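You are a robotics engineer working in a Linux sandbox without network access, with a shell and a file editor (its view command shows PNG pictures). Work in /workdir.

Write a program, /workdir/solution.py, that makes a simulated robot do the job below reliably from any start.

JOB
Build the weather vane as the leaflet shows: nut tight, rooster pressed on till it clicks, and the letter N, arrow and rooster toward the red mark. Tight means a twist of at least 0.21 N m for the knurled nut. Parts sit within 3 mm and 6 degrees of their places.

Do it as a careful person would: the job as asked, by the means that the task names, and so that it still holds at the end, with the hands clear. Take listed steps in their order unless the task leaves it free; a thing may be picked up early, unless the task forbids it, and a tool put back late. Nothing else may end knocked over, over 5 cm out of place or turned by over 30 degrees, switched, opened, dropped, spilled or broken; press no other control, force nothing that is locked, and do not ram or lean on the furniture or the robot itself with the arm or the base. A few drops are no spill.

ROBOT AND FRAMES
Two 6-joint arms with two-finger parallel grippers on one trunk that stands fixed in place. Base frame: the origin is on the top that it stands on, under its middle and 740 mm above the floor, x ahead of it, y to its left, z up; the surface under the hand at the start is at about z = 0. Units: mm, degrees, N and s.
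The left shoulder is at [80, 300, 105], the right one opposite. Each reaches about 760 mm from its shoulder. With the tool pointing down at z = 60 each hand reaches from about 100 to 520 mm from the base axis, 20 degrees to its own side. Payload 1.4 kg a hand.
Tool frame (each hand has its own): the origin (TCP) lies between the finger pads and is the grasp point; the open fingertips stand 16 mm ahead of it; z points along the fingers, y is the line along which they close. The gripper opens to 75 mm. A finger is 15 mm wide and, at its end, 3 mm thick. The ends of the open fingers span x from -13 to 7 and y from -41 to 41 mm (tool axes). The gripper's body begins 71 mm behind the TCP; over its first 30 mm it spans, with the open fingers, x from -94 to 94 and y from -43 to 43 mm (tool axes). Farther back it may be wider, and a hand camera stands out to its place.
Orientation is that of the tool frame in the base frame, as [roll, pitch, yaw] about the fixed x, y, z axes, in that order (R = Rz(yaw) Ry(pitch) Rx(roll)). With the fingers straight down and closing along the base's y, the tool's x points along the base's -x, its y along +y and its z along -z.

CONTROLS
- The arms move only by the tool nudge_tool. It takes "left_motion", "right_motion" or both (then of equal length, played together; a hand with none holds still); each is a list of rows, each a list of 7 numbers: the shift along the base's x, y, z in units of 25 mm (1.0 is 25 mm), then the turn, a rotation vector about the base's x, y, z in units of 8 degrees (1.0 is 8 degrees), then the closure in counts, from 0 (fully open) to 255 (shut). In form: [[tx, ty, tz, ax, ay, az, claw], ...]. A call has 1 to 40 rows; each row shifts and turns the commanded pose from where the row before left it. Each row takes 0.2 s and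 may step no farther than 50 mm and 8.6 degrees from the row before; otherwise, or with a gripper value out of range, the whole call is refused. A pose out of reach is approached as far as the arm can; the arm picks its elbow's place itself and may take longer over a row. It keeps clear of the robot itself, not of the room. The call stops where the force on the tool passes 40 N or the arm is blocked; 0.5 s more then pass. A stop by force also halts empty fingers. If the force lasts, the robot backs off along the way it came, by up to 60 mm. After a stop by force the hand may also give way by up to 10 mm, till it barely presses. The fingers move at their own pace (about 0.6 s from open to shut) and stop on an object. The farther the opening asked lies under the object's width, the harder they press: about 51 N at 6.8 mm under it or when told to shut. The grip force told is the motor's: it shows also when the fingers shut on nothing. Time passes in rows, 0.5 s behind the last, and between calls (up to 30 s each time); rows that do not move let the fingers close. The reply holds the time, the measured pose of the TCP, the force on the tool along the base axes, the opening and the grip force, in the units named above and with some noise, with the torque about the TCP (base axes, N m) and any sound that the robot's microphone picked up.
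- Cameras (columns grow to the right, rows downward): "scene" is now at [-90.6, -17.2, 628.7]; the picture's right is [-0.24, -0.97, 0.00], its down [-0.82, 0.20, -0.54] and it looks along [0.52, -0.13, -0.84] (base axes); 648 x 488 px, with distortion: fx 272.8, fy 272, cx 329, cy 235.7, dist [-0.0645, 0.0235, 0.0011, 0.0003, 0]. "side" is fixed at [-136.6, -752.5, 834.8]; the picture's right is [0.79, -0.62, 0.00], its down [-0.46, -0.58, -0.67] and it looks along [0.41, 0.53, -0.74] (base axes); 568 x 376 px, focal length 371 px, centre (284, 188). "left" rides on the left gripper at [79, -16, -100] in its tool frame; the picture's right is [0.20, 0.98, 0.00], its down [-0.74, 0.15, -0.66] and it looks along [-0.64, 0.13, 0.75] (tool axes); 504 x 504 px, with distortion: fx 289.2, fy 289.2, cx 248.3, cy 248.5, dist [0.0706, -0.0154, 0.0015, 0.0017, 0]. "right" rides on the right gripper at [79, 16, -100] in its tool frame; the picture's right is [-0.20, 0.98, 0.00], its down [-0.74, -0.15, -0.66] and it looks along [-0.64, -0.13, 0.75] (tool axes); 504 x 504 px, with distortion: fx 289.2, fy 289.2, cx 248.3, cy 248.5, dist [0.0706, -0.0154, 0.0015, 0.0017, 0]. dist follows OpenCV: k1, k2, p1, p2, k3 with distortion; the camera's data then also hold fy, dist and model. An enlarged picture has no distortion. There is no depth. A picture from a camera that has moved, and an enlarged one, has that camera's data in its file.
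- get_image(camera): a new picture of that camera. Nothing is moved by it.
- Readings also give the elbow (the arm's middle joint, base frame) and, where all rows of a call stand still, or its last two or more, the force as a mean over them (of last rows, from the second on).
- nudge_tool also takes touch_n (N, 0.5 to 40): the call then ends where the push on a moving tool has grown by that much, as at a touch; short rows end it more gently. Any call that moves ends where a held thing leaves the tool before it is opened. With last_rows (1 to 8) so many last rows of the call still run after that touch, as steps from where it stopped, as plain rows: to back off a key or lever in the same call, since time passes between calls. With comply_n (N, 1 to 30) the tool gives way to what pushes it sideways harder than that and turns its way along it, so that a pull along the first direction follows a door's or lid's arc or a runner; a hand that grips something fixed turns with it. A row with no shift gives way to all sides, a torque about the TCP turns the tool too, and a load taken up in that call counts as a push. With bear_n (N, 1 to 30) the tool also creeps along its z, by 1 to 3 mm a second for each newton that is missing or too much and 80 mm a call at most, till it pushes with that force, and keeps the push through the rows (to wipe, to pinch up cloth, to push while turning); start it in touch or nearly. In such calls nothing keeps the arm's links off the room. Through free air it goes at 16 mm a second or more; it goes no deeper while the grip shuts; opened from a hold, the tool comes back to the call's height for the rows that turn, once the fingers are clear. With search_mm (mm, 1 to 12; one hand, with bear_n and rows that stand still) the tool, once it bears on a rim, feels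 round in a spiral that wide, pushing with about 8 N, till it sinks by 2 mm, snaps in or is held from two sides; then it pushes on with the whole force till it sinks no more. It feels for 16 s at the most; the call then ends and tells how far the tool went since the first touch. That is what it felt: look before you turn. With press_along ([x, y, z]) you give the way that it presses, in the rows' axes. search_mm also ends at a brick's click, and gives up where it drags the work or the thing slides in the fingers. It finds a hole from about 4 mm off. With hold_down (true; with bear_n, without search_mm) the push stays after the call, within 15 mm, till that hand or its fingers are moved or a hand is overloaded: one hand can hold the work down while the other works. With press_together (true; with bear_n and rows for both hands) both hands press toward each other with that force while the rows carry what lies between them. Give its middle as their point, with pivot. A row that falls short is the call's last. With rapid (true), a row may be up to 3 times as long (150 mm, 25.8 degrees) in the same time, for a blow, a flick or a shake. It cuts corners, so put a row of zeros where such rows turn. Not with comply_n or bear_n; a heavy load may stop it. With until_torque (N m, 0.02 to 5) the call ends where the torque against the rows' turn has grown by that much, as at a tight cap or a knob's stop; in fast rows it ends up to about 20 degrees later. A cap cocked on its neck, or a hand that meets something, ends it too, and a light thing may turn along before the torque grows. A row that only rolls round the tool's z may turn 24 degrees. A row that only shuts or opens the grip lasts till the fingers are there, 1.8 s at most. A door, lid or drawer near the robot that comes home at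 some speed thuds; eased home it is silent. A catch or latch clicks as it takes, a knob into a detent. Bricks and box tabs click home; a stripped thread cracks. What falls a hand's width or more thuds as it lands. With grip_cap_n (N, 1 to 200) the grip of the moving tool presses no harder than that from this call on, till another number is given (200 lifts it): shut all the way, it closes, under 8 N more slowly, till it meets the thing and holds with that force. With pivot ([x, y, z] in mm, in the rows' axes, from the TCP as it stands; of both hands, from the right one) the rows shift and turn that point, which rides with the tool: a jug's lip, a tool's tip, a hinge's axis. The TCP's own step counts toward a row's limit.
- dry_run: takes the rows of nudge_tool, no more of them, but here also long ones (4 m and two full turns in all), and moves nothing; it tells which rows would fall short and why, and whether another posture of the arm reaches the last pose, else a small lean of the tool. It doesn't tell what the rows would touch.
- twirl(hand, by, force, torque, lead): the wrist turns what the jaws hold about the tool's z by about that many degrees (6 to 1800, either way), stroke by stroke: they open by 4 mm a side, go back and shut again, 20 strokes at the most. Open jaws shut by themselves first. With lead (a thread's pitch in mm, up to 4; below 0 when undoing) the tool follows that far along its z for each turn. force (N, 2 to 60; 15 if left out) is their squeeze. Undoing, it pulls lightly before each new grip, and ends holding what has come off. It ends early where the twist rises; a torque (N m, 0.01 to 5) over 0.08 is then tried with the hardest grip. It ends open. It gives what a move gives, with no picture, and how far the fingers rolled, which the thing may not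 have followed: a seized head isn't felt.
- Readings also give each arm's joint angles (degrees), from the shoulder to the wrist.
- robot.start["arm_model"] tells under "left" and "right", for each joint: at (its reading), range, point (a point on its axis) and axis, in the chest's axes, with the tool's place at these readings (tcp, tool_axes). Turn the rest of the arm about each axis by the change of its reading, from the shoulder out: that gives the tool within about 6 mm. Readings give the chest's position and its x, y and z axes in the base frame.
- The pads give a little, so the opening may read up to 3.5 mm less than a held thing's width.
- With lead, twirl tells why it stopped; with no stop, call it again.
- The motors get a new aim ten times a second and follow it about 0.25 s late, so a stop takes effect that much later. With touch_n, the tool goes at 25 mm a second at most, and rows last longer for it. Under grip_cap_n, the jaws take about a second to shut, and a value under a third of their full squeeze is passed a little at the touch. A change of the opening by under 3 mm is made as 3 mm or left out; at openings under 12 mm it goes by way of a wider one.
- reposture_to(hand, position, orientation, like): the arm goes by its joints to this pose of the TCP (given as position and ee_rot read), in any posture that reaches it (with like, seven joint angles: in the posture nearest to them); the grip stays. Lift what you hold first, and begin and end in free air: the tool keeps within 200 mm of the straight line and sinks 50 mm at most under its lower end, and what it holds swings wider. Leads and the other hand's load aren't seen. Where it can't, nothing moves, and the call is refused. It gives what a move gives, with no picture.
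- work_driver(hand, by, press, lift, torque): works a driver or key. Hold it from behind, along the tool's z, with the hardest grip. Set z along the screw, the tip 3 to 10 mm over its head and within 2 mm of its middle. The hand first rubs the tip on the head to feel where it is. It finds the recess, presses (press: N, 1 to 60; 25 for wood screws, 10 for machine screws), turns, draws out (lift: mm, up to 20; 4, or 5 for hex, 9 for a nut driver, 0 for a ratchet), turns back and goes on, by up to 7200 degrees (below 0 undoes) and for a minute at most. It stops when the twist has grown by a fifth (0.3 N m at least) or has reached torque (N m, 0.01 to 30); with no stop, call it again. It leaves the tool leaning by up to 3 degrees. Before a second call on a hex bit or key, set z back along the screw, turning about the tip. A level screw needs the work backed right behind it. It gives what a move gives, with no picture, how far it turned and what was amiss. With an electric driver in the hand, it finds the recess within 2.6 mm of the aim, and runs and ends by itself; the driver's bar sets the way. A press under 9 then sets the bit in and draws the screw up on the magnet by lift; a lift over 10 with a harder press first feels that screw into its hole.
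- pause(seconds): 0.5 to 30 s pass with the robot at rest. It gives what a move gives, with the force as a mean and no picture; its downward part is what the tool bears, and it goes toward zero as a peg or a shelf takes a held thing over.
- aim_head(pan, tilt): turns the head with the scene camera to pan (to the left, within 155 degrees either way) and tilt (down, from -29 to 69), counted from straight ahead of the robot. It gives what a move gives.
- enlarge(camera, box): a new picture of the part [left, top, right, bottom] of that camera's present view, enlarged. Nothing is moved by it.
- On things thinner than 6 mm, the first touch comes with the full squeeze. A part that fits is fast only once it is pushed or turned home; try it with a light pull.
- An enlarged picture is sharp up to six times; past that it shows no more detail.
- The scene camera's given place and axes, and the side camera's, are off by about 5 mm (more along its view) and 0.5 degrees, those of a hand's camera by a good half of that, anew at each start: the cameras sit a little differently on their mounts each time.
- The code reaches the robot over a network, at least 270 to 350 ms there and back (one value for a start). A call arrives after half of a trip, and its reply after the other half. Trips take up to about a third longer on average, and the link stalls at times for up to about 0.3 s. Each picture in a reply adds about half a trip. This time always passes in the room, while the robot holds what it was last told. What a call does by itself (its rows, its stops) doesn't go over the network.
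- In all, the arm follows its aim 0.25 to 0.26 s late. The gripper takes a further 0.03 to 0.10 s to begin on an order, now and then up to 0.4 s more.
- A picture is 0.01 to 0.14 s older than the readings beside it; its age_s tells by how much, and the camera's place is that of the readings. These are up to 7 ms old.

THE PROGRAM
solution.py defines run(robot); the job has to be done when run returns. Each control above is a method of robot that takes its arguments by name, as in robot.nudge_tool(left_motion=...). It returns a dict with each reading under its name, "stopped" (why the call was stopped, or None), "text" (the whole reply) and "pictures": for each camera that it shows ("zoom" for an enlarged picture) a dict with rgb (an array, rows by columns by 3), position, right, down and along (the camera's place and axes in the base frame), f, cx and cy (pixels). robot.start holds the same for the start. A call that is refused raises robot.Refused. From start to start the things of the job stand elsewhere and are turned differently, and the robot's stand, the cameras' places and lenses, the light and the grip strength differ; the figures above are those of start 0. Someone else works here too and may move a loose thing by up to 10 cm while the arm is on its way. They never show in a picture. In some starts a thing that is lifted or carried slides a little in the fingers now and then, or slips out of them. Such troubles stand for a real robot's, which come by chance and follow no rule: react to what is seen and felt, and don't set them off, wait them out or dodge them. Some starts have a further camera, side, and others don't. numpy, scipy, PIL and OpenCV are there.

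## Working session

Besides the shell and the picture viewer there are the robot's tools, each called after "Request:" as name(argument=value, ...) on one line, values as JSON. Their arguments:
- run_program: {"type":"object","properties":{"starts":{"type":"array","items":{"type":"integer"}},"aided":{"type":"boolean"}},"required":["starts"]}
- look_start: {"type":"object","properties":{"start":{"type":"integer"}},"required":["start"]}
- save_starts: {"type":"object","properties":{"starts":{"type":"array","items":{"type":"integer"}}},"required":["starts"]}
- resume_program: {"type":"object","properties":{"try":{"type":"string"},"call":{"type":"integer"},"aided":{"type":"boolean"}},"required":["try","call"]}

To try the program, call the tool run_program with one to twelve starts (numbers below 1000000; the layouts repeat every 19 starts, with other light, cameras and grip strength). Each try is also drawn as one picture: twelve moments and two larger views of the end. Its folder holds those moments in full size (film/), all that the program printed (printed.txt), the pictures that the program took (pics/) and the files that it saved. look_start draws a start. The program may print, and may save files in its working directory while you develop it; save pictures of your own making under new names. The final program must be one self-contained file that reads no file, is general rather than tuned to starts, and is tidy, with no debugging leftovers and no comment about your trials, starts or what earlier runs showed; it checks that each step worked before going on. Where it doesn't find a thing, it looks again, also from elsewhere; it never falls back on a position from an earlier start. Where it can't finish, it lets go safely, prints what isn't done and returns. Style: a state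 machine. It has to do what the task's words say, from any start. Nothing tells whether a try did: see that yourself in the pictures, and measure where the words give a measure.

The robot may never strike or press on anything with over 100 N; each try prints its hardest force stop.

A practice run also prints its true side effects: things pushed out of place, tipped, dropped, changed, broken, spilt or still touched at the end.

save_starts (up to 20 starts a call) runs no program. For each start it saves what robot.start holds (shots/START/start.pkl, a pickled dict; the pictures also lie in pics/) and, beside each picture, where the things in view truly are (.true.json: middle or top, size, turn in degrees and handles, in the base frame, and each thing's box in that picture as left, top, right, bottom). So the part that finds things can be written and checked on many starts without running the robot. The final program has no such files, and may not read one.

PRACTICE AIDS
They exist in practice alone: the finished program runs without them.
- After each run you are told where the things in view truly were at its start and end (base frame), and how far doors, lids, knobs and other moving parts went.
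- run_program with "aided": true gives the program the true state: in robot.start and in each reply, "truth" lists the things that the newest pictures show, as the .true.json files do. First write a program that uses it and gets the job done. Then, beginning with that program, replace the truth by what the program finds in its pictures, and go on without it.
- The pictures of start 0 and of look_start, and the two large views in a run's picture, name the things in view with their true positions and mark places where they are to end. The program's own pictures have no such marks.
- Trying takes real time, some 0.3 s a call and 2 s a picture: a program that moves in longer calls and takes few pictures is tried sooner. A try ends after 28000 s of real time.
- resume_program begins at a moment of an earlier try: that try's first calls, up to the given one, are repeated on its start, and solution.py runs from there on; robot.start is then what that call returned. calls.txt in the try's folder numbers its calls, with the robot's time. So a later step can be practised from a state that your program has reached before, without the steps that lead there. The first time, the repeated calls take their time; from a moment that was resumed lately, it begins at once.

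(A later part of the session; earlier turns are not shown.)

```bash
cd /workdir && cat src/s30_vision.py src/s32_detect.py
```

```text
# ---------------------------------------------------------------- matching shapes to pictures

class View:
    """One picture, free of distortion, with the camera's pose as the robot gives it."""

    def __init__(self, picture):
        self.given = pose(np.array([picture[axis] for axis in ("right", "down", "along")]).T, picture["position"])
        left, _, right = np.linalg.svd(self.given[:3, :3])
        self.given[:3, :3] = left @ right
        self.focal = np.array([picture["f"], picture.get("fy", picture["f"])])
        self.centre = np.array([picture["cx"], picture["cy"]]) - 0.5
        self.rgb = np.ascontiguousarray(picture["rgb"])
        self.size = np.array(self.rgb.shape[1::-1])
        self.valid = np.ones(self.rgb.shape[:2], np.uint8)
        if "dist" in picture:
            matrix = np.r_[np.c_[np.diag(self.focal), self.centre], [(0, 0, 1)]]
            maps = cv2.initUndistortRectifyMap(matrix, np.array(picture["dist"], float), None, matrix,
                                               tuple(self.size), cv2.CV_32FC1)
            self.rgb = cv2.remap(self.rgb, *maps, cv2.INTER_CUBIC, borderMode=cv2.BORDER_REPLICATE)
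            self.valid = cv2.erode(cv2.remap(self.valid, *maps, cv2.INTER_NEAREST), np.ones((7, 7), np.uint8))
        self._slopes = {}

    def slopes(self, blur):
        """Gradients along columns and rows of the three colours, on a scale that favours dark tones."""
        if blur not in self._slopes:
            tone = cv2.GaussianBlur(np.log(self.rgb.astype(np.float32) + 40), (0, 0), blur)
            self._slopes[blur] = [cv2.Sobel(tone, -1, *axis, ksize=3, scale=blur / 8) for axis in ((1, 0), (0, 1))]
        return self._slopes[blur]

    def responses(self, stride):
        """For twelve directions, how much each pixel (of every stride) looks like an edge across that direction."""
        if ("responses", stride) not in self._slopes:
            gx, gy = (slope[::stride, ::stride] for slope in self.slopes(1.0 if stride == 1 else 0.75 * stride))
            xx, xy, yy = dot(gx, gx), dot(gx, gy), dot(gy, gy)
            maps = []
            for c, s in rz(np.arange(12) * 15)[:, :2, 0].astype(np.float32):
                across = np.maximum(c * c * xx + 2 * c * s * xy + s * s * yy, 0)
                response = np.maximum(np.sqrt(across) - 1.5 * np.sqrt(np.maximum(xx + yy - across, 0)), 0)
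                maps.append(response / (response + 0.06))
            self._slopes["responses", stride] = maps
        return self._slopes["responses", stride]

    def project(self, points):
        """Pixels of points given in the camera's frame."""
        return points[..., :2] / points[..., 2:] * self.focal + self.centre

    def ray(self, pixels):
        return np.concatenate([(pixels - self.centre) / self.focal, np.ones(np.shape(pixels)[:-1] + (1,))], -1)

    def shows(self, pixels, border=3):
        inside = ((pixels > border) & (pixels < self.size - 1 - border)).all(-1)
        x, y = np.moveaxis(np.where(inside[..., None], pixels, 0).astype(int), -1, 0)
        return inside & (self.valid[y, x] > 0)


def sample(image, pixels):
    pixels = pixels.astype(np.float32)
    return cv2.remap(image, pixels[..., 0], pixels[..., 1], cv2.INTER_LINEAR)


class Edges:
    """The edges of one shape that a view should show; poses and faces are given in the camera's frame."""

    def __init__(self, view, shape, where, faces, most=500):
        self.view = view
        points, normals, colours, outer = shape.outline_from(inverse(where)[:3, 3])
        seen = carry(where, points)
        keep = np.flatnonzero(seen[:, 2] > 20)
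        keep = keep[view.shows(view.project(seen[keep]))]
        if len(keep) > 2 * most:
            keep = np.random.default_rng(0).choice(keep, 2 * most, replace=False)
        keep = keep[~hidden(seen[keep], carry(where, shape.faces))][:most if len(keep) == 2 * most else None]
        count = len(keep)
        keep = keep[~hidden(seen[keep], faces)]
        self.unhidden = len(keep) / max(count, 1)
        self.points, self.colours, self.outer = points[keep], colours[keep], outer[keep]
        self.pixels = view.project(seen[keep])
        self.normals = unit((normals[keep] @ where[:3, :3].T)[:, :2] / view.focal)
        self.scale = view.focal[0] / np.median(seen[keep, 2]) if len(keep) else 1.0  # pixels to the mm
        self.dark = self.outer & (self.colours == BLACK)

    def search(self, reach):
        """Finds, along each edge point's normal, where the picture has edges of that direction."""
        blur = 1.0 if reach < 9 else 1.5
        steps = np.arange(-np.ceil(reach) - 1, np.ceil(reach) + 2)
        line = self.pixels[:, None] + self.normals[:, None] * steps[:, None]
        tangent = self.normals[:, None, ::-1] * (1, -1)
        gx, gy = (sum(sample(slope, line + k * tangent) for k in (-1.5, 0, 1.5)) / 3 for slope in self.view.slopes(blur))
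        nx, ny = self.normals.T[:, :, None, None]
        rise = gx * nx + gy * ny
        across, along = norm(rise), norm(gx * ny - gy * nx)
        before, here, after = across[:, :-2], across[:, 1:-1], across[:, 2:]
        peak = (here >= before) & (here > after) & (here > 2 * along[:, 1:-1])
        self.strength = peak * here ** 3 / (here ** 3 + 0.022 ** 3) * (0.5 + here / (here + 0.15))
        self.strength[self.dark[:, None] & (rise[:, 1:-1].sum(-1) < 0)] *= 0.3
        self.offsets = steps[1:-1] + peak * 0.5 * (after - before) / np.maximum(2 * here - before - after, 1e-9)

    def pull(self, where, spread):
        """For the shape at this pose: each point's miss in pixels, its weight, and its slopes for a small motion."""
        seen = carry(where, self.points)
        at = dot(self.view.project(seen) - self.pixels, self.normals)
        misses = self.offsets - at[:, None]
        votes = self.strength * np.exp(-0.5 * (misses / spread) ** 2)
        total = votes.sum(1)
        lateral = self.normals * self.view.focal / seen[:, 2:]
        slope = np.c_[lateral, -dot(lateral, seen[:, :2]) / seen[:, 2]]
        return (dot(votes, misses) / (total + 1e-12), total / (total + 0.3),
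                np.c_[slope, np.cross(seen - where[:3, 3], slope) * DEG])

    def support(self, where):
        """The share of edge points that have an edge of the picture right at them; inner edges count for less."""
        at = dot(self.view.project(carry(where, self.points)) - self.pixels, self.normals)
        close = np.abs(self.offsets - at[:, None]) < max(1.2, 0.4 * self.scale)
        return float(np.average((self.strength * close).max(1) > 0.25, weights=np.where(self.outer, 1, 0.3)))


def best_shift(view, edges, reach):
    """The shift in pixels, up to reach, that lays the edges best on those of the picture, and its score."""
    if len(edges.pixels) < 10:
        return np.zeros(2), 0.0
    stride = int(np.clip(reach / 15, 1, 4))
    span = int(reach / stride) + 1
    bins = np.round(np.arctan2(edges.normals[:, 1], edges.normals[:, 0]) / DEG / 15).astype(int) % 12
    score = np.zeros((2 * span + 1, 2 * span + 1), np.float32)
    for k in np.unique(bins):
        response = np.pad(view.responses(stride)[k], span + 1)
        for x, y in np.round(edges.pixels[bins == k] / stride).astype(int) + 1:
            score += response[y:y + 2 * span + 1, x:x + 2 * span + 1]
    off = np.linspace(-1, 1, 2 * span + 1) ** 2
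    score *= 1 - 0.1 * (off[:, None] + off)
    y, x = np.unravel_index(score.argmax(), score.shape)
    return (np.array([x, y]) - span) * float(stride), float(score.max()) / (len(edges.pixels) + 10)


def model_noise(where):
    """Covariance of the errors that remain when a shape fits a picture, for its pose in the camera's frame."""
    noise = np.diag(np.square([0.12, 0.12, 0.12, 0.15, 0.15, 0.15]))
    noise[:3, :3] += np.outer(where[:3, 3], where[:3, 3]) * 0.004 ** 2
    return noise


class Match:
    """A shape laid on a picture's edges, given its expected pose in the camera's frame and that pose's covariance.

    The result is the pose, the share of edges found, and what the picture tells (information and pull) about it.
    """

    def __init__(self, view, shape, expected, covariance, faces, worth=25):
        self.view, self.shape, self.expected, self.covariance, self.faces = view, shape, expected, covariance, faces
        self.worth, self.prior = worth, np.linalg.inv(covariance)
        self.pose, self.found, self.count = expected, 0.0, 0
        self.information, self.pull = np.zeros((6, 6)), np.zeros(6)
        edges = Edges(view, shape, expected, faces)
        self.unhidden = edges.unhidden
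        if len(edges.points) < 10:
            return
        results = [self.refine(*start) for start in self.starts(edges)]
        _, self.pose, self.found, self.count, self.information, self.pull = max(results, key=lambda result: result[0])

    def distance(self, covariance):
        """By how many standard deviations what was seen differs from the expected pose, were this its covariance."""
        drive = self.pull + self.information @ difference(self.pose, self.expected)
        step = np.linalg.solve(self.information + np.linalg.inv(covariance), drive)
        free = np.linalg.solve(self.information + self.prior, drive)
        return float(np.sqrt(max(drive @ (free - step) + free @ self.prior @ free, 0)))

    def starts(self, edges):
        """Poses to begin from, each with the search distance that it needs."""
        arms = carry(self.expected, edges.points) - self.expected[:3, 3]
        middle = arms.mean(0)
        sight = unit(middle + self.expected[:3, 3])
        across = np.linalg.svd(sight[None])[2][1:]
        motion = np.c_[across, np.cross(middle, across) * DEG]
        spread = motion @ self.covariance @ motion.T
        gain = self.covariance @ motion.T @ np.linalg.inv(spread + 0.1 * np.eye(2))
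        rest = self.covariance - gain @ motion @ self.covariance
        depth = np.sqrt(sight @ rest[:3, :3] @ sight)
        size = np.percentile(norm(arms - middle), 90)
        values, axes = np.linalg.eigh(rest[3:, 3:])
        sway = 0 if self.shape.round and abs(axes[:, 2] @ self.expected[:3, 2]) > 0.9 else np.sqrt(values[2]) * DEG * size
        reach = 3 * np.sqrt(np.linalg.eigvalsh(spread)[1])
        zoom = depth * size / norm(self.expected[:3, 3])
        if max(reach, 3 * sway) < 2.5:
            return [(self.expected, 2.5)]
        count = int(min(2.5 * sway / max(2, size / 25), 12))
        trials = []
        for share in np.linspace(-2.5, 2.5, 2 * count + 1) if count else [0]:
            guess = moved(self.expected, rest[:, 3:] @ axes[:, 2] / np.sqrt(values[2]) * share)
            pixels, score = best_shift(self.view, Edges(self.view, self.shape, guess, self.faces, 200),
                                       min(max(reach, 2) * edges.scale, 200))
            pixel = self.view.project(middle + self.expected[:3, 3])
            step = (self.view.ray(pixel + pixels) - self.view.ray(pixel)) * (middle + self.expected[:3, 3])[2]
            trials.append((score * (1 - 0.01 * share ** 2), moved(guess, gain @ across @ step)))
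        trials.sort(key=lambda trial: -trial[0])
        reach = float(np.clip(2 + 2 * zoom + min(sway, 1.5), 2.5, 8))
        return [(where, reach) for _, where in trials[:2] + [(0, self.expected)]]

    def refine(self, where, reach):
        found, total, drive = 0.0, np.zeros((6, 6)), np.zeros(6)
        for reach in (reach, (reach + 1) / 2, 1.2):
            edges = Edges(self.view, self.shape, where, self.faces)
            if len(edges.points) < 10:
                return -1.0, where, 0.0, 0, total, drive
            pixels = float(np.clip(reach * edges.scale, 3, 40))
            edges.search(pixels)
            for share in (0.6, 0.45, 0.45, 0.3, 0.3, 0.2, 0.2):
                miss, weight, slope = edges.pull(where, max(pixels * share, 0.8))
                weight = weight * min(1, self.worth / (weight.sum() + 1e-9)) / np.hypot(0.4, 0.12 * edges.scale) ** 2
                total, drive = slope.T @ (slope * weight[:, None]), slope.T @ (weight * miss)
                # Blur and glare make a thing look stouter or slimmer all round, which says nothing about its distance.
                link, stout = slope.T @ (weight * edges.outer), weight @ edges.outer + np.hypot(0.4, 0.1 * edges.scale) ** -2
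                total, drive = total - np.outer(link, link) / stout, drive - link * ((weight * miss) @ edges.outer) / stout
                step = np.linalg.solve(total + self.prior, drive + self.prior @ difference(self.expected, where))
                where, drive = moved(where, step), drive - total @ step
            found = edges.support(where)
        off = difference(where, self.expected)
        return found - 0.003 * off @ self.prior @ off, where, found, len(edges.points), total, drive


# ---------------------------------------------------------------- searching a picture by colours

def probes(colour, weight, points, frame=np.eye(4)):
    """Points of a thing that should show a colour or, with a negative weight, should not."""
    points = carry(frame, np.reshape(points, (-1, 3)))
    return np.c_[points, np.full(len(points), colour), np.full(len(points), weight / len(points))]


def circle(radius, z, count=8, start=0):
    return rz(start + np.arange(count) * 360 / count)[..., 0] * radius + z * UP


def grid(xs, ys, zs):
    return np.array(list(itertools.product(*map(np.atleast_1d, (xs, ys, zs)))), float)


class Pattern:
    """How a thing on the table is known by its colours: one point that must match, the turns to try, more points."""

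    def __init__(self, colour, point, turns, spacing, *more):
        self.colour, self.point, self.turns, self.spacing, self.probes = colour, np.array(point), turns, spacing, np.vstack(more)


def round_pattern(colour, radius, z, clear):
    return Pattern(colour, (0, 0, z), [0], 2, probes(colour, 2, circle(0.65 * radius, z)),
                   probes(colour, -1, circle(clear, z, 12)), probes(TABLE, 0.7, circle(clear + 5, z, 12)))


PATTERNS = {
    "base": Pattern(BLACK, (0, 0, 35), range(0, 360, 5), 4, probes(BLACK, 1, circle(27, 19)),
                    probes(RED, 1, [(47, 12, 14), (47, -12, 14), (68, 0, 14)]),
                    probes(WOOD, 2, grid((-76, -55, -25, 0, 25, 55, 76), (-58, 58), 14)),
                    probes(WOOD, -1, np.vstack([grid((-70, 0, 70), (-80, 80), 7), grid((-98, 98), (-50, 0, 50), 7)]))),
    "holder": Pattern(WOOD, (0, 0, 10), range(0, 360, 4), 6, probes(WOOD, 2, grid((-115, -60, 0, 60, 115), (-68, 0, 68), 10)),
                      probes(WOOD, -2, np.vstack([grid((-140, 140), (-50, 0, 50), 5), grid((-90, -30, 30, 90), -90, 5)]))),
    "can": Pattern(GREEN, (0, 0, 100), range(0, 360, 10), 15, probes(GREEN, 2, grid((-85, 0, 85), 0, (10, 70, 140))),
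                   probes(GREEN, 1, grid((-40, 0, 40), (-60, 60), 10)), probes(TABLE, 2, grid((-110, -60, 0, 60, 110), -105, 0)),
                   probes(GREEN, 1, [(-150, 0, 85), (-190, 0, 120), (-230, 0, 165), (20, 0, 285), (130, 0, 150)]),
                   probes(GREEN, -1, [(150, 0, 10), (-150, 0, 10), (-110, 0, 240)])),
    "leaflet": Pattern(WOOD, carry(SHEET, (-150, 212, 0)), range(-180, 0, 2), 5,
                       probes(WOOD, 3, [(-182, 218, 0), (-140, 215, 0), (82, 225, 0), (111, 258, 0), (31, 172, 0), (2, 141, 0),
                                        (102, 58, 0), (142, 58, 0), (102, 32, 0), (142, 32, 0), (-39, 20, 0)], SHEET),
                       probes(WOOD, -3, np.vstack([grid((-100, 30, 70, 180), 45, 0), grid((-195, -110, -40, 45, 125), 240, 0)]), SHEET)),
    "stand": Pattern(WOOD, (0, 0, 10), range(0, 180, 15), 4, probes(WOOD, 2, grid((-27, 0, 27), (-22, 22), 10)),
                     probes(WOOD, -2, circle(56, 5)), probes(COPPER, -1, circle(15, 10)), probes(TABLE, 1, circle(60, 0))),
    "cross": Pattern(BLACK, (0, 0, 12), range(0, 90, 3), 3, probes(BLACK, 2, circle(85, 9, 4)),
                     probes(BLACK, 1, [circle(r, 4, 4) for r in (30, 50, 65)]),
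                     probes(BLACK, -2, [circle(r, 4, 4, 45) for r in (45, 85)])),
    "arrow": Pattern(BLACK, (0, 0, 24), range(0, 360, 3), 3, probes(BLACK, 2, grid((-95, -75, -45, 40, 65, 98, 110), 0, 24)),
                     probes(BLACK, 1, grid((-108, -85, 0), 0, (11, 38))), probes(BLACK, -0.5, grid((75, 125), 0, (8, 41))),
                     probes(BLACK, -2, grid((-100, -45, 45, 70, 125), (-30, 30), 24))),
    "large ball": round_pattern(COPPER, 30, 25, 42), "small ball": round_pattern(COPPER, 20, 16, 27),
    "sleeve": round_pattern(BLACK, 14, 12, 30), "nut": round_pattern(BRASS, 15, 7, 26)}
LOOKS = {"rooster": probes(COPPER, 1, [(-10, 0, 42), (5, 0, 36), (22, 0, 59), (-25, 0, 62)]),
         **{name: probes(BRASS, 0.5, grid(0, 0, (10, 29))) for name in LETTER_OUTLINES}}


def uncovered(view, eye, faces):
    """Which pixels show none of these faces."""
    free = view.valid.copy()
    corners = carry(inverse(eye), faces)
    for triangle in view.project(corners[corners[..., 2].min(1) > 10]):
        cv2.fillConvexPoly(free, np.clip(triangle, -9999, 9999).astype(np.int32), 0)
    return free


def colour_maps(view, eye, free):
    """For each colour, how much each pixel speaks for (1) or against (-1) it; the table's colour counts as neutral."""
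    def above(value, limit, soft):
        return np.clip((value - limit) / soft, -1, 1)

    spots = carry(inverse(eye), grid(np.arange(50, 600, 10), np.arange(-600, 500, 10), 0))
    spots = view.project(spots[spots[:, 2] > 20])
    x, y = spots[view.shows(spots)].astype(int).T
    table = view.rgb[y, x][free[y, x] > 0]
    table = table if len(table) > 50 else view.rgb.reshape(-1, 3)
    bright = table[table.sum(1, dtype=int) >= np.percentile(table.sum(1, dtype=int), 30)]
    if (bright.max(1) < 250).mean() > 0.05:
        bright = bright[bright.max(1) < 250]
    tone = np.log((cv2.GaussianBlur(view.rgb.astype(np.float32), (0, 0), 0.6) + 8) / (np.median(bright, 0) + 8))
    light, red, yellow = tone.mean(-1), tone[..., 0] - tone[..., 1], tone[..., 1] - tone[..., 2]
    maps = np.zeros((TABLE + 1,) + free.shape, np.float32)
    maps[BLACK] = np.minimum(above(-light, 0.6, 0.25), above(-np.abs(red), -0.2, 0.08))
    maps[COPPER] = np.minimum(above(red, 0.23, 0.08), above(yellow, 0.15, 0.1))
    maps[BRASS] = np.minimum(above(yellow - np.maximum(red, 0), 0.2, 0.08), above(red, -0.2, 0.05))
    maps[WOOD] = np.minimum(above(red + yellow, 0.18, 0.1), above(red, 0.03, 0.05))
    maps[RED] = above(red - yellow, 0.28, 0.1)
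    maps[GREEN] = np.minimum(above(-red, 0.25, 0.1), above(-light, 0.2, 0.2))
    maps[TABLE] = np.minimum(above(light, -0.5, 0.2), above(-np.hypot(red, yellow), -0.2, 0.06))
    return maps


def candidates(view, eye, maps, pattern, more=(), count=3):
    """The best places on the table for a pattern, with more probes if any, as (score, pose); a full match scores 1."""
    def read(points, colours):
        seen = carry(inverse(eye), points)
        pixels = view.project(seen)
        inside = view.shows(pixels, 1) & (seen[..., 2] > 20)
        x, y = np.moveaxis(np.where(inside[..., None], pixels + 0.5, 0).astype(int), -1, 0)
        return maps[colours, y, x] * inside

    xs, ys = np.meshgrid(np.arange(-100, 950, pattern.spacing), np.arange(-950, 950, pattern.spacing))
    spots = np.c_[xs.ravel(), ys.ravel(), np.full(xs.size, pattern.point[2])]
    spots = spots[read(spots, pattern.colour) > 0.1]
    if not len(spots):
        return []
    points, colours, weights = np.split(np.vstack([pattern.probes, *more]), (3, 4), 1)
    scores = np.array([read(spots[:, None] + (points - pattern.point) @ rz(turn).T, colours[:, 0].astype(int)) @ weights[:, 0]
                       for turn in pattern.turns]) / np.abs(weights).sum()
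    found = []
    while len(found) < count and scores.max() > 0.25:
        best = np.argwhere(scores > scores.max() - 1e-3)
        turn, spot = best[len(best) // 2]
        rot = rz(pattern.turns[turn])
        found.append((float(scores[turn, spot]), pose(rot, spots[spot] - rot @ pattern.point)))
        scores[:, norm(spots - spots[spot]) < 35] = 0
    return found
```

```bash
cd /workdir && cat src/s35_belief.py src/s40_plan.py
```

```text
# ---------------------------------------------------------------- what is believed about the robot and the things

class Belief:
    """Jointly Gaussian knowledge of named groups of six numbers (mm and degrees)."""

    def __init__(self):
        self.mean, self.covariance, self.places, self.used = np.zeros(0), np.zeros((0, 0)), {}, set()

    def __getitem__(self, name):
        self.used.add(name)
        return self.mean[self.places[name]]

    def fade(self, name, share, spread):
        """Keeps only a share of what is known about a group; the rest is drawn anew with this spread."""
        if name not in self.places:
            self.places[name] = slice(len(self.mean), len(self.mean) + 6)
            self.mean, self.covariance = np.pad(self.mean, (0, 6)), np.pad(self.covariance, (0, 6))
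        place = self.places[name]
        self.mean[place] *= share
        self.covariance[place] *= share
        self.covariance[:, place] *= share
        self.loosen(name, np.multiply(spread, np.sqrt(1 - share ** 2)))

    def loosen(self, name, spread, axes=np.eye(3)):
        """Adds this spread, along and about the given axes, to a group."""
        root = np.kron(np.eye(2), axes) * spread
        self.covariance[self.places[name], self.places[name]] += root @ root.T

    def slopes(self, function):
        """The pose that the function gives, and how it changes with each number."""
        self.used = set()
        value, slopes = function(), np.zeros((6, len(self.mean)))
        for k in [k for name in self.used for k in range(len(self.mean))[self.places[name]]]:
            self.mean[k] += 1e-3
            other = function()
            self.mean[k] -= 1e-3
            turn = other[:3, :3] @ value[:3, :3].T
            slopes[:, k] = np.r_[other[:3, 3] - value[:3, 3], turn[[2, 0, 1], [1, 2, 0]] / DEG] * 1e3
        return value, slopes

    def expect(self, function):
        value, slopes = self.slopes(function)
        return value, slopes @ self.covariance @ slopes.T

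    def redefine(self, name, slopes):
        """The group now stands for the deviation of another quantity, which has these slopes."""
        change = np.eye(len(self.mean))
        change[self.places[name]] = slopes
        self.covariance = change @ self.covariance @ change.T
        self.mean[self.places[name]] = 0

    def learn(self, function, seen, information, pull=np.zeros(6), noise=np.zeros((6, 6))):
        """Takes in that the function's pose was seen at this pose, with this information and remaining pull."""
        before = self.mean.copy()
        for _ in range(4):
            value, slopes = self.slopes(function)
            off = difference(value, seen) + slopes @ (before - self.mean)
            link = self.covariance @ slopes.T
            gain = link @ np.linalg.inv(np.eye(6) + information @ (slopes @ link + noise))
            step = before + gain @ (pull - information @ off) - self.mean
            self.mean += step
            if np.abs(step).max() < 0.7:
                break
        self.covariance -= gain @ information @ link.T
        self.covariance = (self.covariance + self.covariance.T) / 2


ON_TABLE = np.array([8, 8, 0.2, 0.15, 0.15, 4])


class Thing:
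    """A thing whose pose is believed relative to its parent: the table (None), another thing or an arm."""

    def __init__(self, belief, name):
        self.belief, self.name, self.shape = belief, name, SHAPES[name]
        self.forget()

    def put(self, parent, anchor, spread, entry=0):
        """The thing is at the anchor, give or take the spread, and comes free when it is lifted by entry."""
        self.parent, self.anchor, self.entry, self.lost = parent, anchor, entry, False
        self.belief.fade(self.name, 0, spread)

    def forget(self):
        self.put(None, shift(z=-2000), ON_TABLE)
        self.lost = True

    def known(self):
        return not any(bearer.lost for bearer in self.bearers())

    def relative(self):
        return self.anchor @ twist(self.belief[self.name])

    def pose(self):
        return self.parent.pose() @ self.relative() if self.parent else self.relative()

    def pass_to(self, parent, symmetry=np.eye(4)):
        """Changes the parent, or the choice among frames in which the thing looks the same, and keeps what is known."""
        def relative():
            return (inverse(parent.pose()) @ self.pose() if parent else self.pose()) @ symmetry

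        anchor = relative()
        self.belief.redefine(self.name, self.belief.slopes(lambda: inverse(anchor) @ relative())[1])
        self.parent, self.anchor = parent, anchor

    def bearers(self):
        """The things that this one rests on, from below, and then itself."""
        return (self.parent.bearers() if isinstance(self.parent, Thing) else []) + [self]

    def points(self):
        return carry(self.pose(), self.shape.hull())

    def solids(self):
        where = self.pose()
        return [solid.at(where) for solid in self.shape.solids]


class Arm:
    """An arm's readings, and the errors that lie between them and where its tool and camera truly are."""
    DRIFT = (1.2, 1.2, 1.2, 0.25, 0.25, 0.25)

    def __init__(self, belief, hand, reply):
        self.belief, self.hand, self.claw = belief, hand, 0
        self.load, self.grasp = None, 0  # what the hand holds, and the gap at which it took it
        self.update(reply)
        self.looked, self.aim = self.joints, self.read
        for name, spread in (("joints", (1.5, 1.5, 1.5, 2, 2.5, 2.5)), ("foot", (2, 2, 2, 0.5, 0.5, 0.5)),
                             ("flange", (2.5, 2.5, 4, 0.3, 0.3, 0.3)), ("drift", self.DRIFT)):
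            belief.fade((hand, name), 0, spread)

    def update(self, reply):
        roll, pitch, yaw = reply[self.hand + "_ee_rot"]
        self.set_read(pose(rz(yaw) @ ry(pitch) @ rx(roll), reply[self.hand + "_position"]))
        self.gap = reply[self.hand + "_finger_gap"]
        self.force = np.array(reply.get(self.hand + "_mean force") or reply[self.hand + "_contact_force"], float)
        self.torque = np.array(reply[self.hand + "_torque"], float)

    def holding(self):
        return self.gap > max(self.grasp - 6, 2)

    def set_read(self, read):
        self.read, self.joints = read, backward(self.hand, read)

    def memory(self, joints):
        """How much of the error found at the last look still holds at these joint angles."""
        return np.exp(-(norm(joints - self.looked) / 45) ** 2)

    def refresh(self):
        """Before a look: the error that no model explains has changed with the posture."""
        if norm(self.joints - self.looked) > 0.3:
            self.belief.fade((self.hand, "drift"), 0.98 * self.memory(self.joints), self.DRIFT)
            self.looked = self.joints

    def _ends(self, joints):
        foot = shift(*SHOULDER[self.hand])
        return (foot @ twist(self.belief[self.hand, "foot"]) @ inverse(foot),
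                twist(self.belief[self.hand, "flange"] + self.belief[self.hand, "drift"] * self.memory(joints)))

    def pose(self):
        foot, flange = self._ends(self.joints)
        return foot @ forward(self.hand, self.joints + self.belief[self.hand, "joints"]) @ flange

    def joints_for(self, where):
        """The joint readings at which the tool truly has this pose."""
        joints = self.looked
        for _ in range(2):
            foot, flange = self._ends(joints)
            joints = backward(self.hand, inverse(foot) @ where @ inverse(flange)) - self.belief[self.hand, "joints"]
        return joints

    def room(self, poses):
        """Degrees left to the nearest joint limit, for many poses of the tool."""
        foot, flange = self._ends(self.joints)
        return joint_room(self.hand, backward(self.hand, inverse(foot) @ poses @ inverse(flange)) - self.belief[self.hand, "joints"])

    def reading_for(self, where):
        return forward(self.hand, self.joints_for(where))

    def true_joints(self):
        return backward(self.hand, self.pose())

    def faces(self):
        frames = [pose(rot, at) for at, rot in links(self.hand, self.true_joints())]
        return np.vstack([carry(frame, faces) for frame, faces in zip(frames, (*ARM_FACES, hand_faces(self.hand, self.gap)))])


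class Camera:
    """The scene camera, or one that rides on an arm."""

    def __init__(self, belief, name, picture, arm=None):
        self.belief, self.name, self.arm = belief, name, arm
        view = View(picture)
        self.mount = inverse(arm.read) @ view.given if arm else view.given
        self.size, self.distortion = view.size, np.array(picture.get("dist", np.zeros(5)), float)
        self.matrix = np.r_[np.c_[np.diag(view.focal), view.centre], [(0, 0, 1)]]
        belief.fade((name, "mount"), 0, (2.7, 2.7, 5, 0.5, 0.5, 0.5) if arm else (5, 5, 9, 0.5, 0.5, 0.5))

    def seat(self):
        return self.mount @ twist(self.belief[self.name, "mount"])

    def pose(self):
        return self.arm.pose() @ self.seat() if self.arm else self.seat()

    def pixels(self, points):
        """Where points appear in the full, distorted picture."""
        seen = carry(inverse(self.pose()), points)
        rays = np.c_[np.clip(seen[:, :2] / np.maximum(seen[:, 2:], 1), -1.5, 1.5), np.ones(len(seen))]
        return cv2.projectPoints(rays, np.zeros(3), np.zeros(3), self.matrix, self.distortion)[0][:, 0]

    def box(self, points, margin):
        """The part of the picture that holds these points with a margin (mm) around them."""
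        pixels = np.clip(self.pixels(points), 0, self.size)
        low, high = pixels.min(0), pixels.max(0)
        spare = 2 * margin * self.matrix[0, 0] / norm(np.mean(points, 0) - self.pose()[:3, 3])
        size = np.clip(((high - low + spare) / self.size).max(), 1 / 6, 1) * self.size
        corner = np.clip((low + high - size) / 2, 0, self.size - size)
        return [float(value) for value in (*corner, *(corner + size))]


# ---------------------------------------------------------------- clearance and paths

def _rod(a, b, radius, count):
    return [(*p, radius) for p in np.linspace(a, b, count)]


def _finger_balls():
    """Balls (x, y beyond the pad, z, radius) that fill one finger."""
    balls = []
    for z, far, thick in ((13, -10, 4), (6, -13, 5), (-2, -17, 7), (-11, -22, 10), (-22, -30, 14), (-35, -42, 19),
                          (-48, -58, 24), (-60, -94, 24)):
        r = thick / 2
        balls += _rod((9 - r, r, z), (far + r, r, z), r, int(np.ceil((9 - far) / max(thick * 0.8, 5))))
    return np.array(balls)


FINGER_BALLS = _finger_balls()
BODY_BALLS = np.array([(x, y, -84, 15) for x in np.linspace(-80, -8, 5) for y in np.linspace(-30, 30, 4)]
                      + _rod((-44, 0, -115), (-44, 0, -170), 33, 4) + [(-85, 0, -110, 20)]
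                      + _rod((-89, -36, -76), (-89, 36, -76), 7, 7))
ARM_BALLS = (np.array(_rod((0, 0, 60), (0, 0, 264), 44, 6)),
             np.array(_rod((-45, 0, 30), (-60, 0, 245), 40, 7)),
             np.array([(0, 0, -30, 38), (45, 0, -74, 36), (70, 0, -74, 30)]))


@functools.lru_cache
def hand_balls(hand, gap):
    camera = np.array([79, 16 * SIDE[hand], -101])
    fingers = [(FINGER_BALLS + (0, gap / 2, 0, 0)) * (1, side, 1, 1) for side in (1, -1)]
    return np.vstack(fingers + [BODY_BALLS, _rod((-5, 0, -135), camera, 7, 9), [(*camera, 18)]])


def place_balls(at, rot, balls):
    """Balls given in a frame (or in many frames at once) in the outer frame."""
    centres = balls[:, :3] @ np.swapaxes(rot, -1, -2) + at[..., None, :]
    return np.concatenate([centres, np.broadcast_to(balls[:, 3:], centres.shape[:-1] + (1,))], -1)


def gaps(these, those):
    """The distances between two sets of balls."""
    a, b = these[..., :3], those[..., :3]
    squares = dot(a, a)[..., None] + dot(b, b)[..., None, :] - 2 * a @ np.swapaxes(b, -1, -2)
    return np.sqrt(np.maximum(squares, 0)) - these[..., 3:] - those[..., None, :, 3]


def as_balls(points, radius):
    return np.c_[points, np.full(len(points), radius)]


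STAND = [post(130, 0, 25), post(60, 0, 600, -10), block(120, 120, 540, 720, -90)] + [
    solid for x, y, _ in SHOULDER.values() for solid in (post(100, 0, 145, x + 5, y), block(80, 205, 0, 8, x, y))]


COARSE_HAND = np.array([(-44, 0, -85, 72), (-44, 0, -150, 40), (-15, 0, -25, 58), (70, 0, -104, 32), (25, 0, -120, 22)])


class Space:
    """The room as one arm meets it, with what its hand holds; the other arm may take any of the given postures."""

    def __init__(self, hand, gap, solids, postures=(), load=np.zeros((0, 4)), floor=0):
        self.hand, self.gap, self.load, self.floor, self.solids = hand, gap, load, floor, list(solids) + STAND
        self.other = np.vstack([np.zeros((0, 4))] + [
            place_balls(*link, balls) for joints in postures
            for link, balls in zip(links(HANDS[hand == "right"], joints), (*ARM_BALLS, COARSE_HAND))])

    def clearance(self, joints, gap=None, tips=1, floor=None):
        """The least distance to anything, for each set of joint angles; that of the fingertips counts tips times."""
        hand = np.vstack([hand_balls(self.hand, self.gap if gap is None else gap), self.load])
        upper, fore, wrist, tool = (place_balls(*link, balls) for link, balls in
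                                    zip(links(self.hand, np.atleast_2d(joints)), (*ARM_BALLS, hand)))
        balls = np.concatenate([upper[:, 2:], fore, wrist, tool], 1)
        centres, radii = balls[..., :3], balls[..., 3]
        least = centres[..., 2] - radii - (self.floor if floor is None else floor)
        low, high = centres.min((0, 1)), centres.max((0, 1))
        for solid in self.solids:
            middle = solid.frame[:3, 3]
            if norm(middle - np.clip(middle, low, high)) < norm(solid.half) + 100:
                least = np.minimum(least, solid.distance(centres) - radii)
        least[:, -len(hand):] *= np.where(hand[:, 2] > -15, tips, 1)
        least = least.min(1)
        for mine, theirs, spare in ((balls, self.other[None], 10), (tool, upper, 0)):
            if theirs.shape[1]:
                least = np.minimum(least, gaps(mine, theirs).min((1, 2)) - spare)
        return least

    def way_out(self, tool, then):
        """Where the tool best goes in a straight line to get out of a tight spot and have room in the space that follows."""
        best, most = tool, -np.inf
        for direction in (-tool[:3, 2], unit(UP - tool[:3, 2]), UP, unit(UP + tool[:3, 0]), -tool[:3, 2] * (1, 1, 0)):
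            poses = np.array([shift(*direction * mm) @ tool for mm in range(0, 140, 7)])
            way = backward(self.hand, poses)
            clear, room = self.clearance(way, floor=0), joint_room(self.hand, way)
            usable = np.cumprod((clear > min(clear[0] - 1.5, 8)) & (room > min(room[0] - 0.5, 2)))
            clear = np.where(usable, np.minimum(np.minimum(clear, then.clearance(way)), 26), -np.inf)
            if clear.max() > most + 2:
                best, most = poses[clear.argmax()], clear.max()
            if most == 26:
                break
        return best

    def route(self, start, goal, margin):
        """Joint-space waypoints that keep the margin, except near an end that lies closer; None if there are none."""
        ends = np.minimum(self.clearance([start, goal]) - 1, margin)

        def free(a, b):
            way = np.linspace(a, b, int(np.abs(b - a).max() / 2) + 2)
            need = np.minimum(*(end + 0.5 * np.abs(way - q).max(1) for end, q in zip(ends, (start, goal))))
            need = np.minimum(need, margin)
            return all((self.clearance(way[k::4]) >= need[k::4]).all() for k in (2, 0, 1, 3) if len(way) > k)

        if free(start, goal):
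            return [goal]
        random = np.random.default_rng(0)
        low = np.maximum(LIMITS[self.hand][:, 0] + 3, np.minimum(start, goal) - 50)
        high = np.minimum(LIMITS[self.hand][:, 1] - 3, np.maximum(start, goal) + 50)
        low[2] = max(low[2], 30)
        trees = [[start]], [[goal]]
        for turn in range(1200):
            mine, theirs = trees[turn % 2], trees[1 - turn % 2]
            aim = random.uniform(low, high)
            branch = min(mine, key=lambda way: norm(way[-1] - aim))
            new = branch[-1] + (aim - branch[-1]) * min(1, random.uniform(6, 45) / norm(aim - branch[-1]))
            if not free(branch[-1], new):
                continue
            mine.append(branch + [new])
            meeting = min(theirs, key=lambda way: norm(way[-1] - new))
            if free(new, meeting[-1]):
                way = (mine[-1] + meeting[::-1])[::1 if turn % 2 == 0 else -1]
                short = [0]
                while short[-1] < len(way) - 1:
                    short.append(next(k for k in range(len(way) - 1, short[-1], -1)
                                      if k == short[-1] + 1 or free(way[short[-1]], way[k])))
                return [way[k] for k in short[1:]]
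        return None
```

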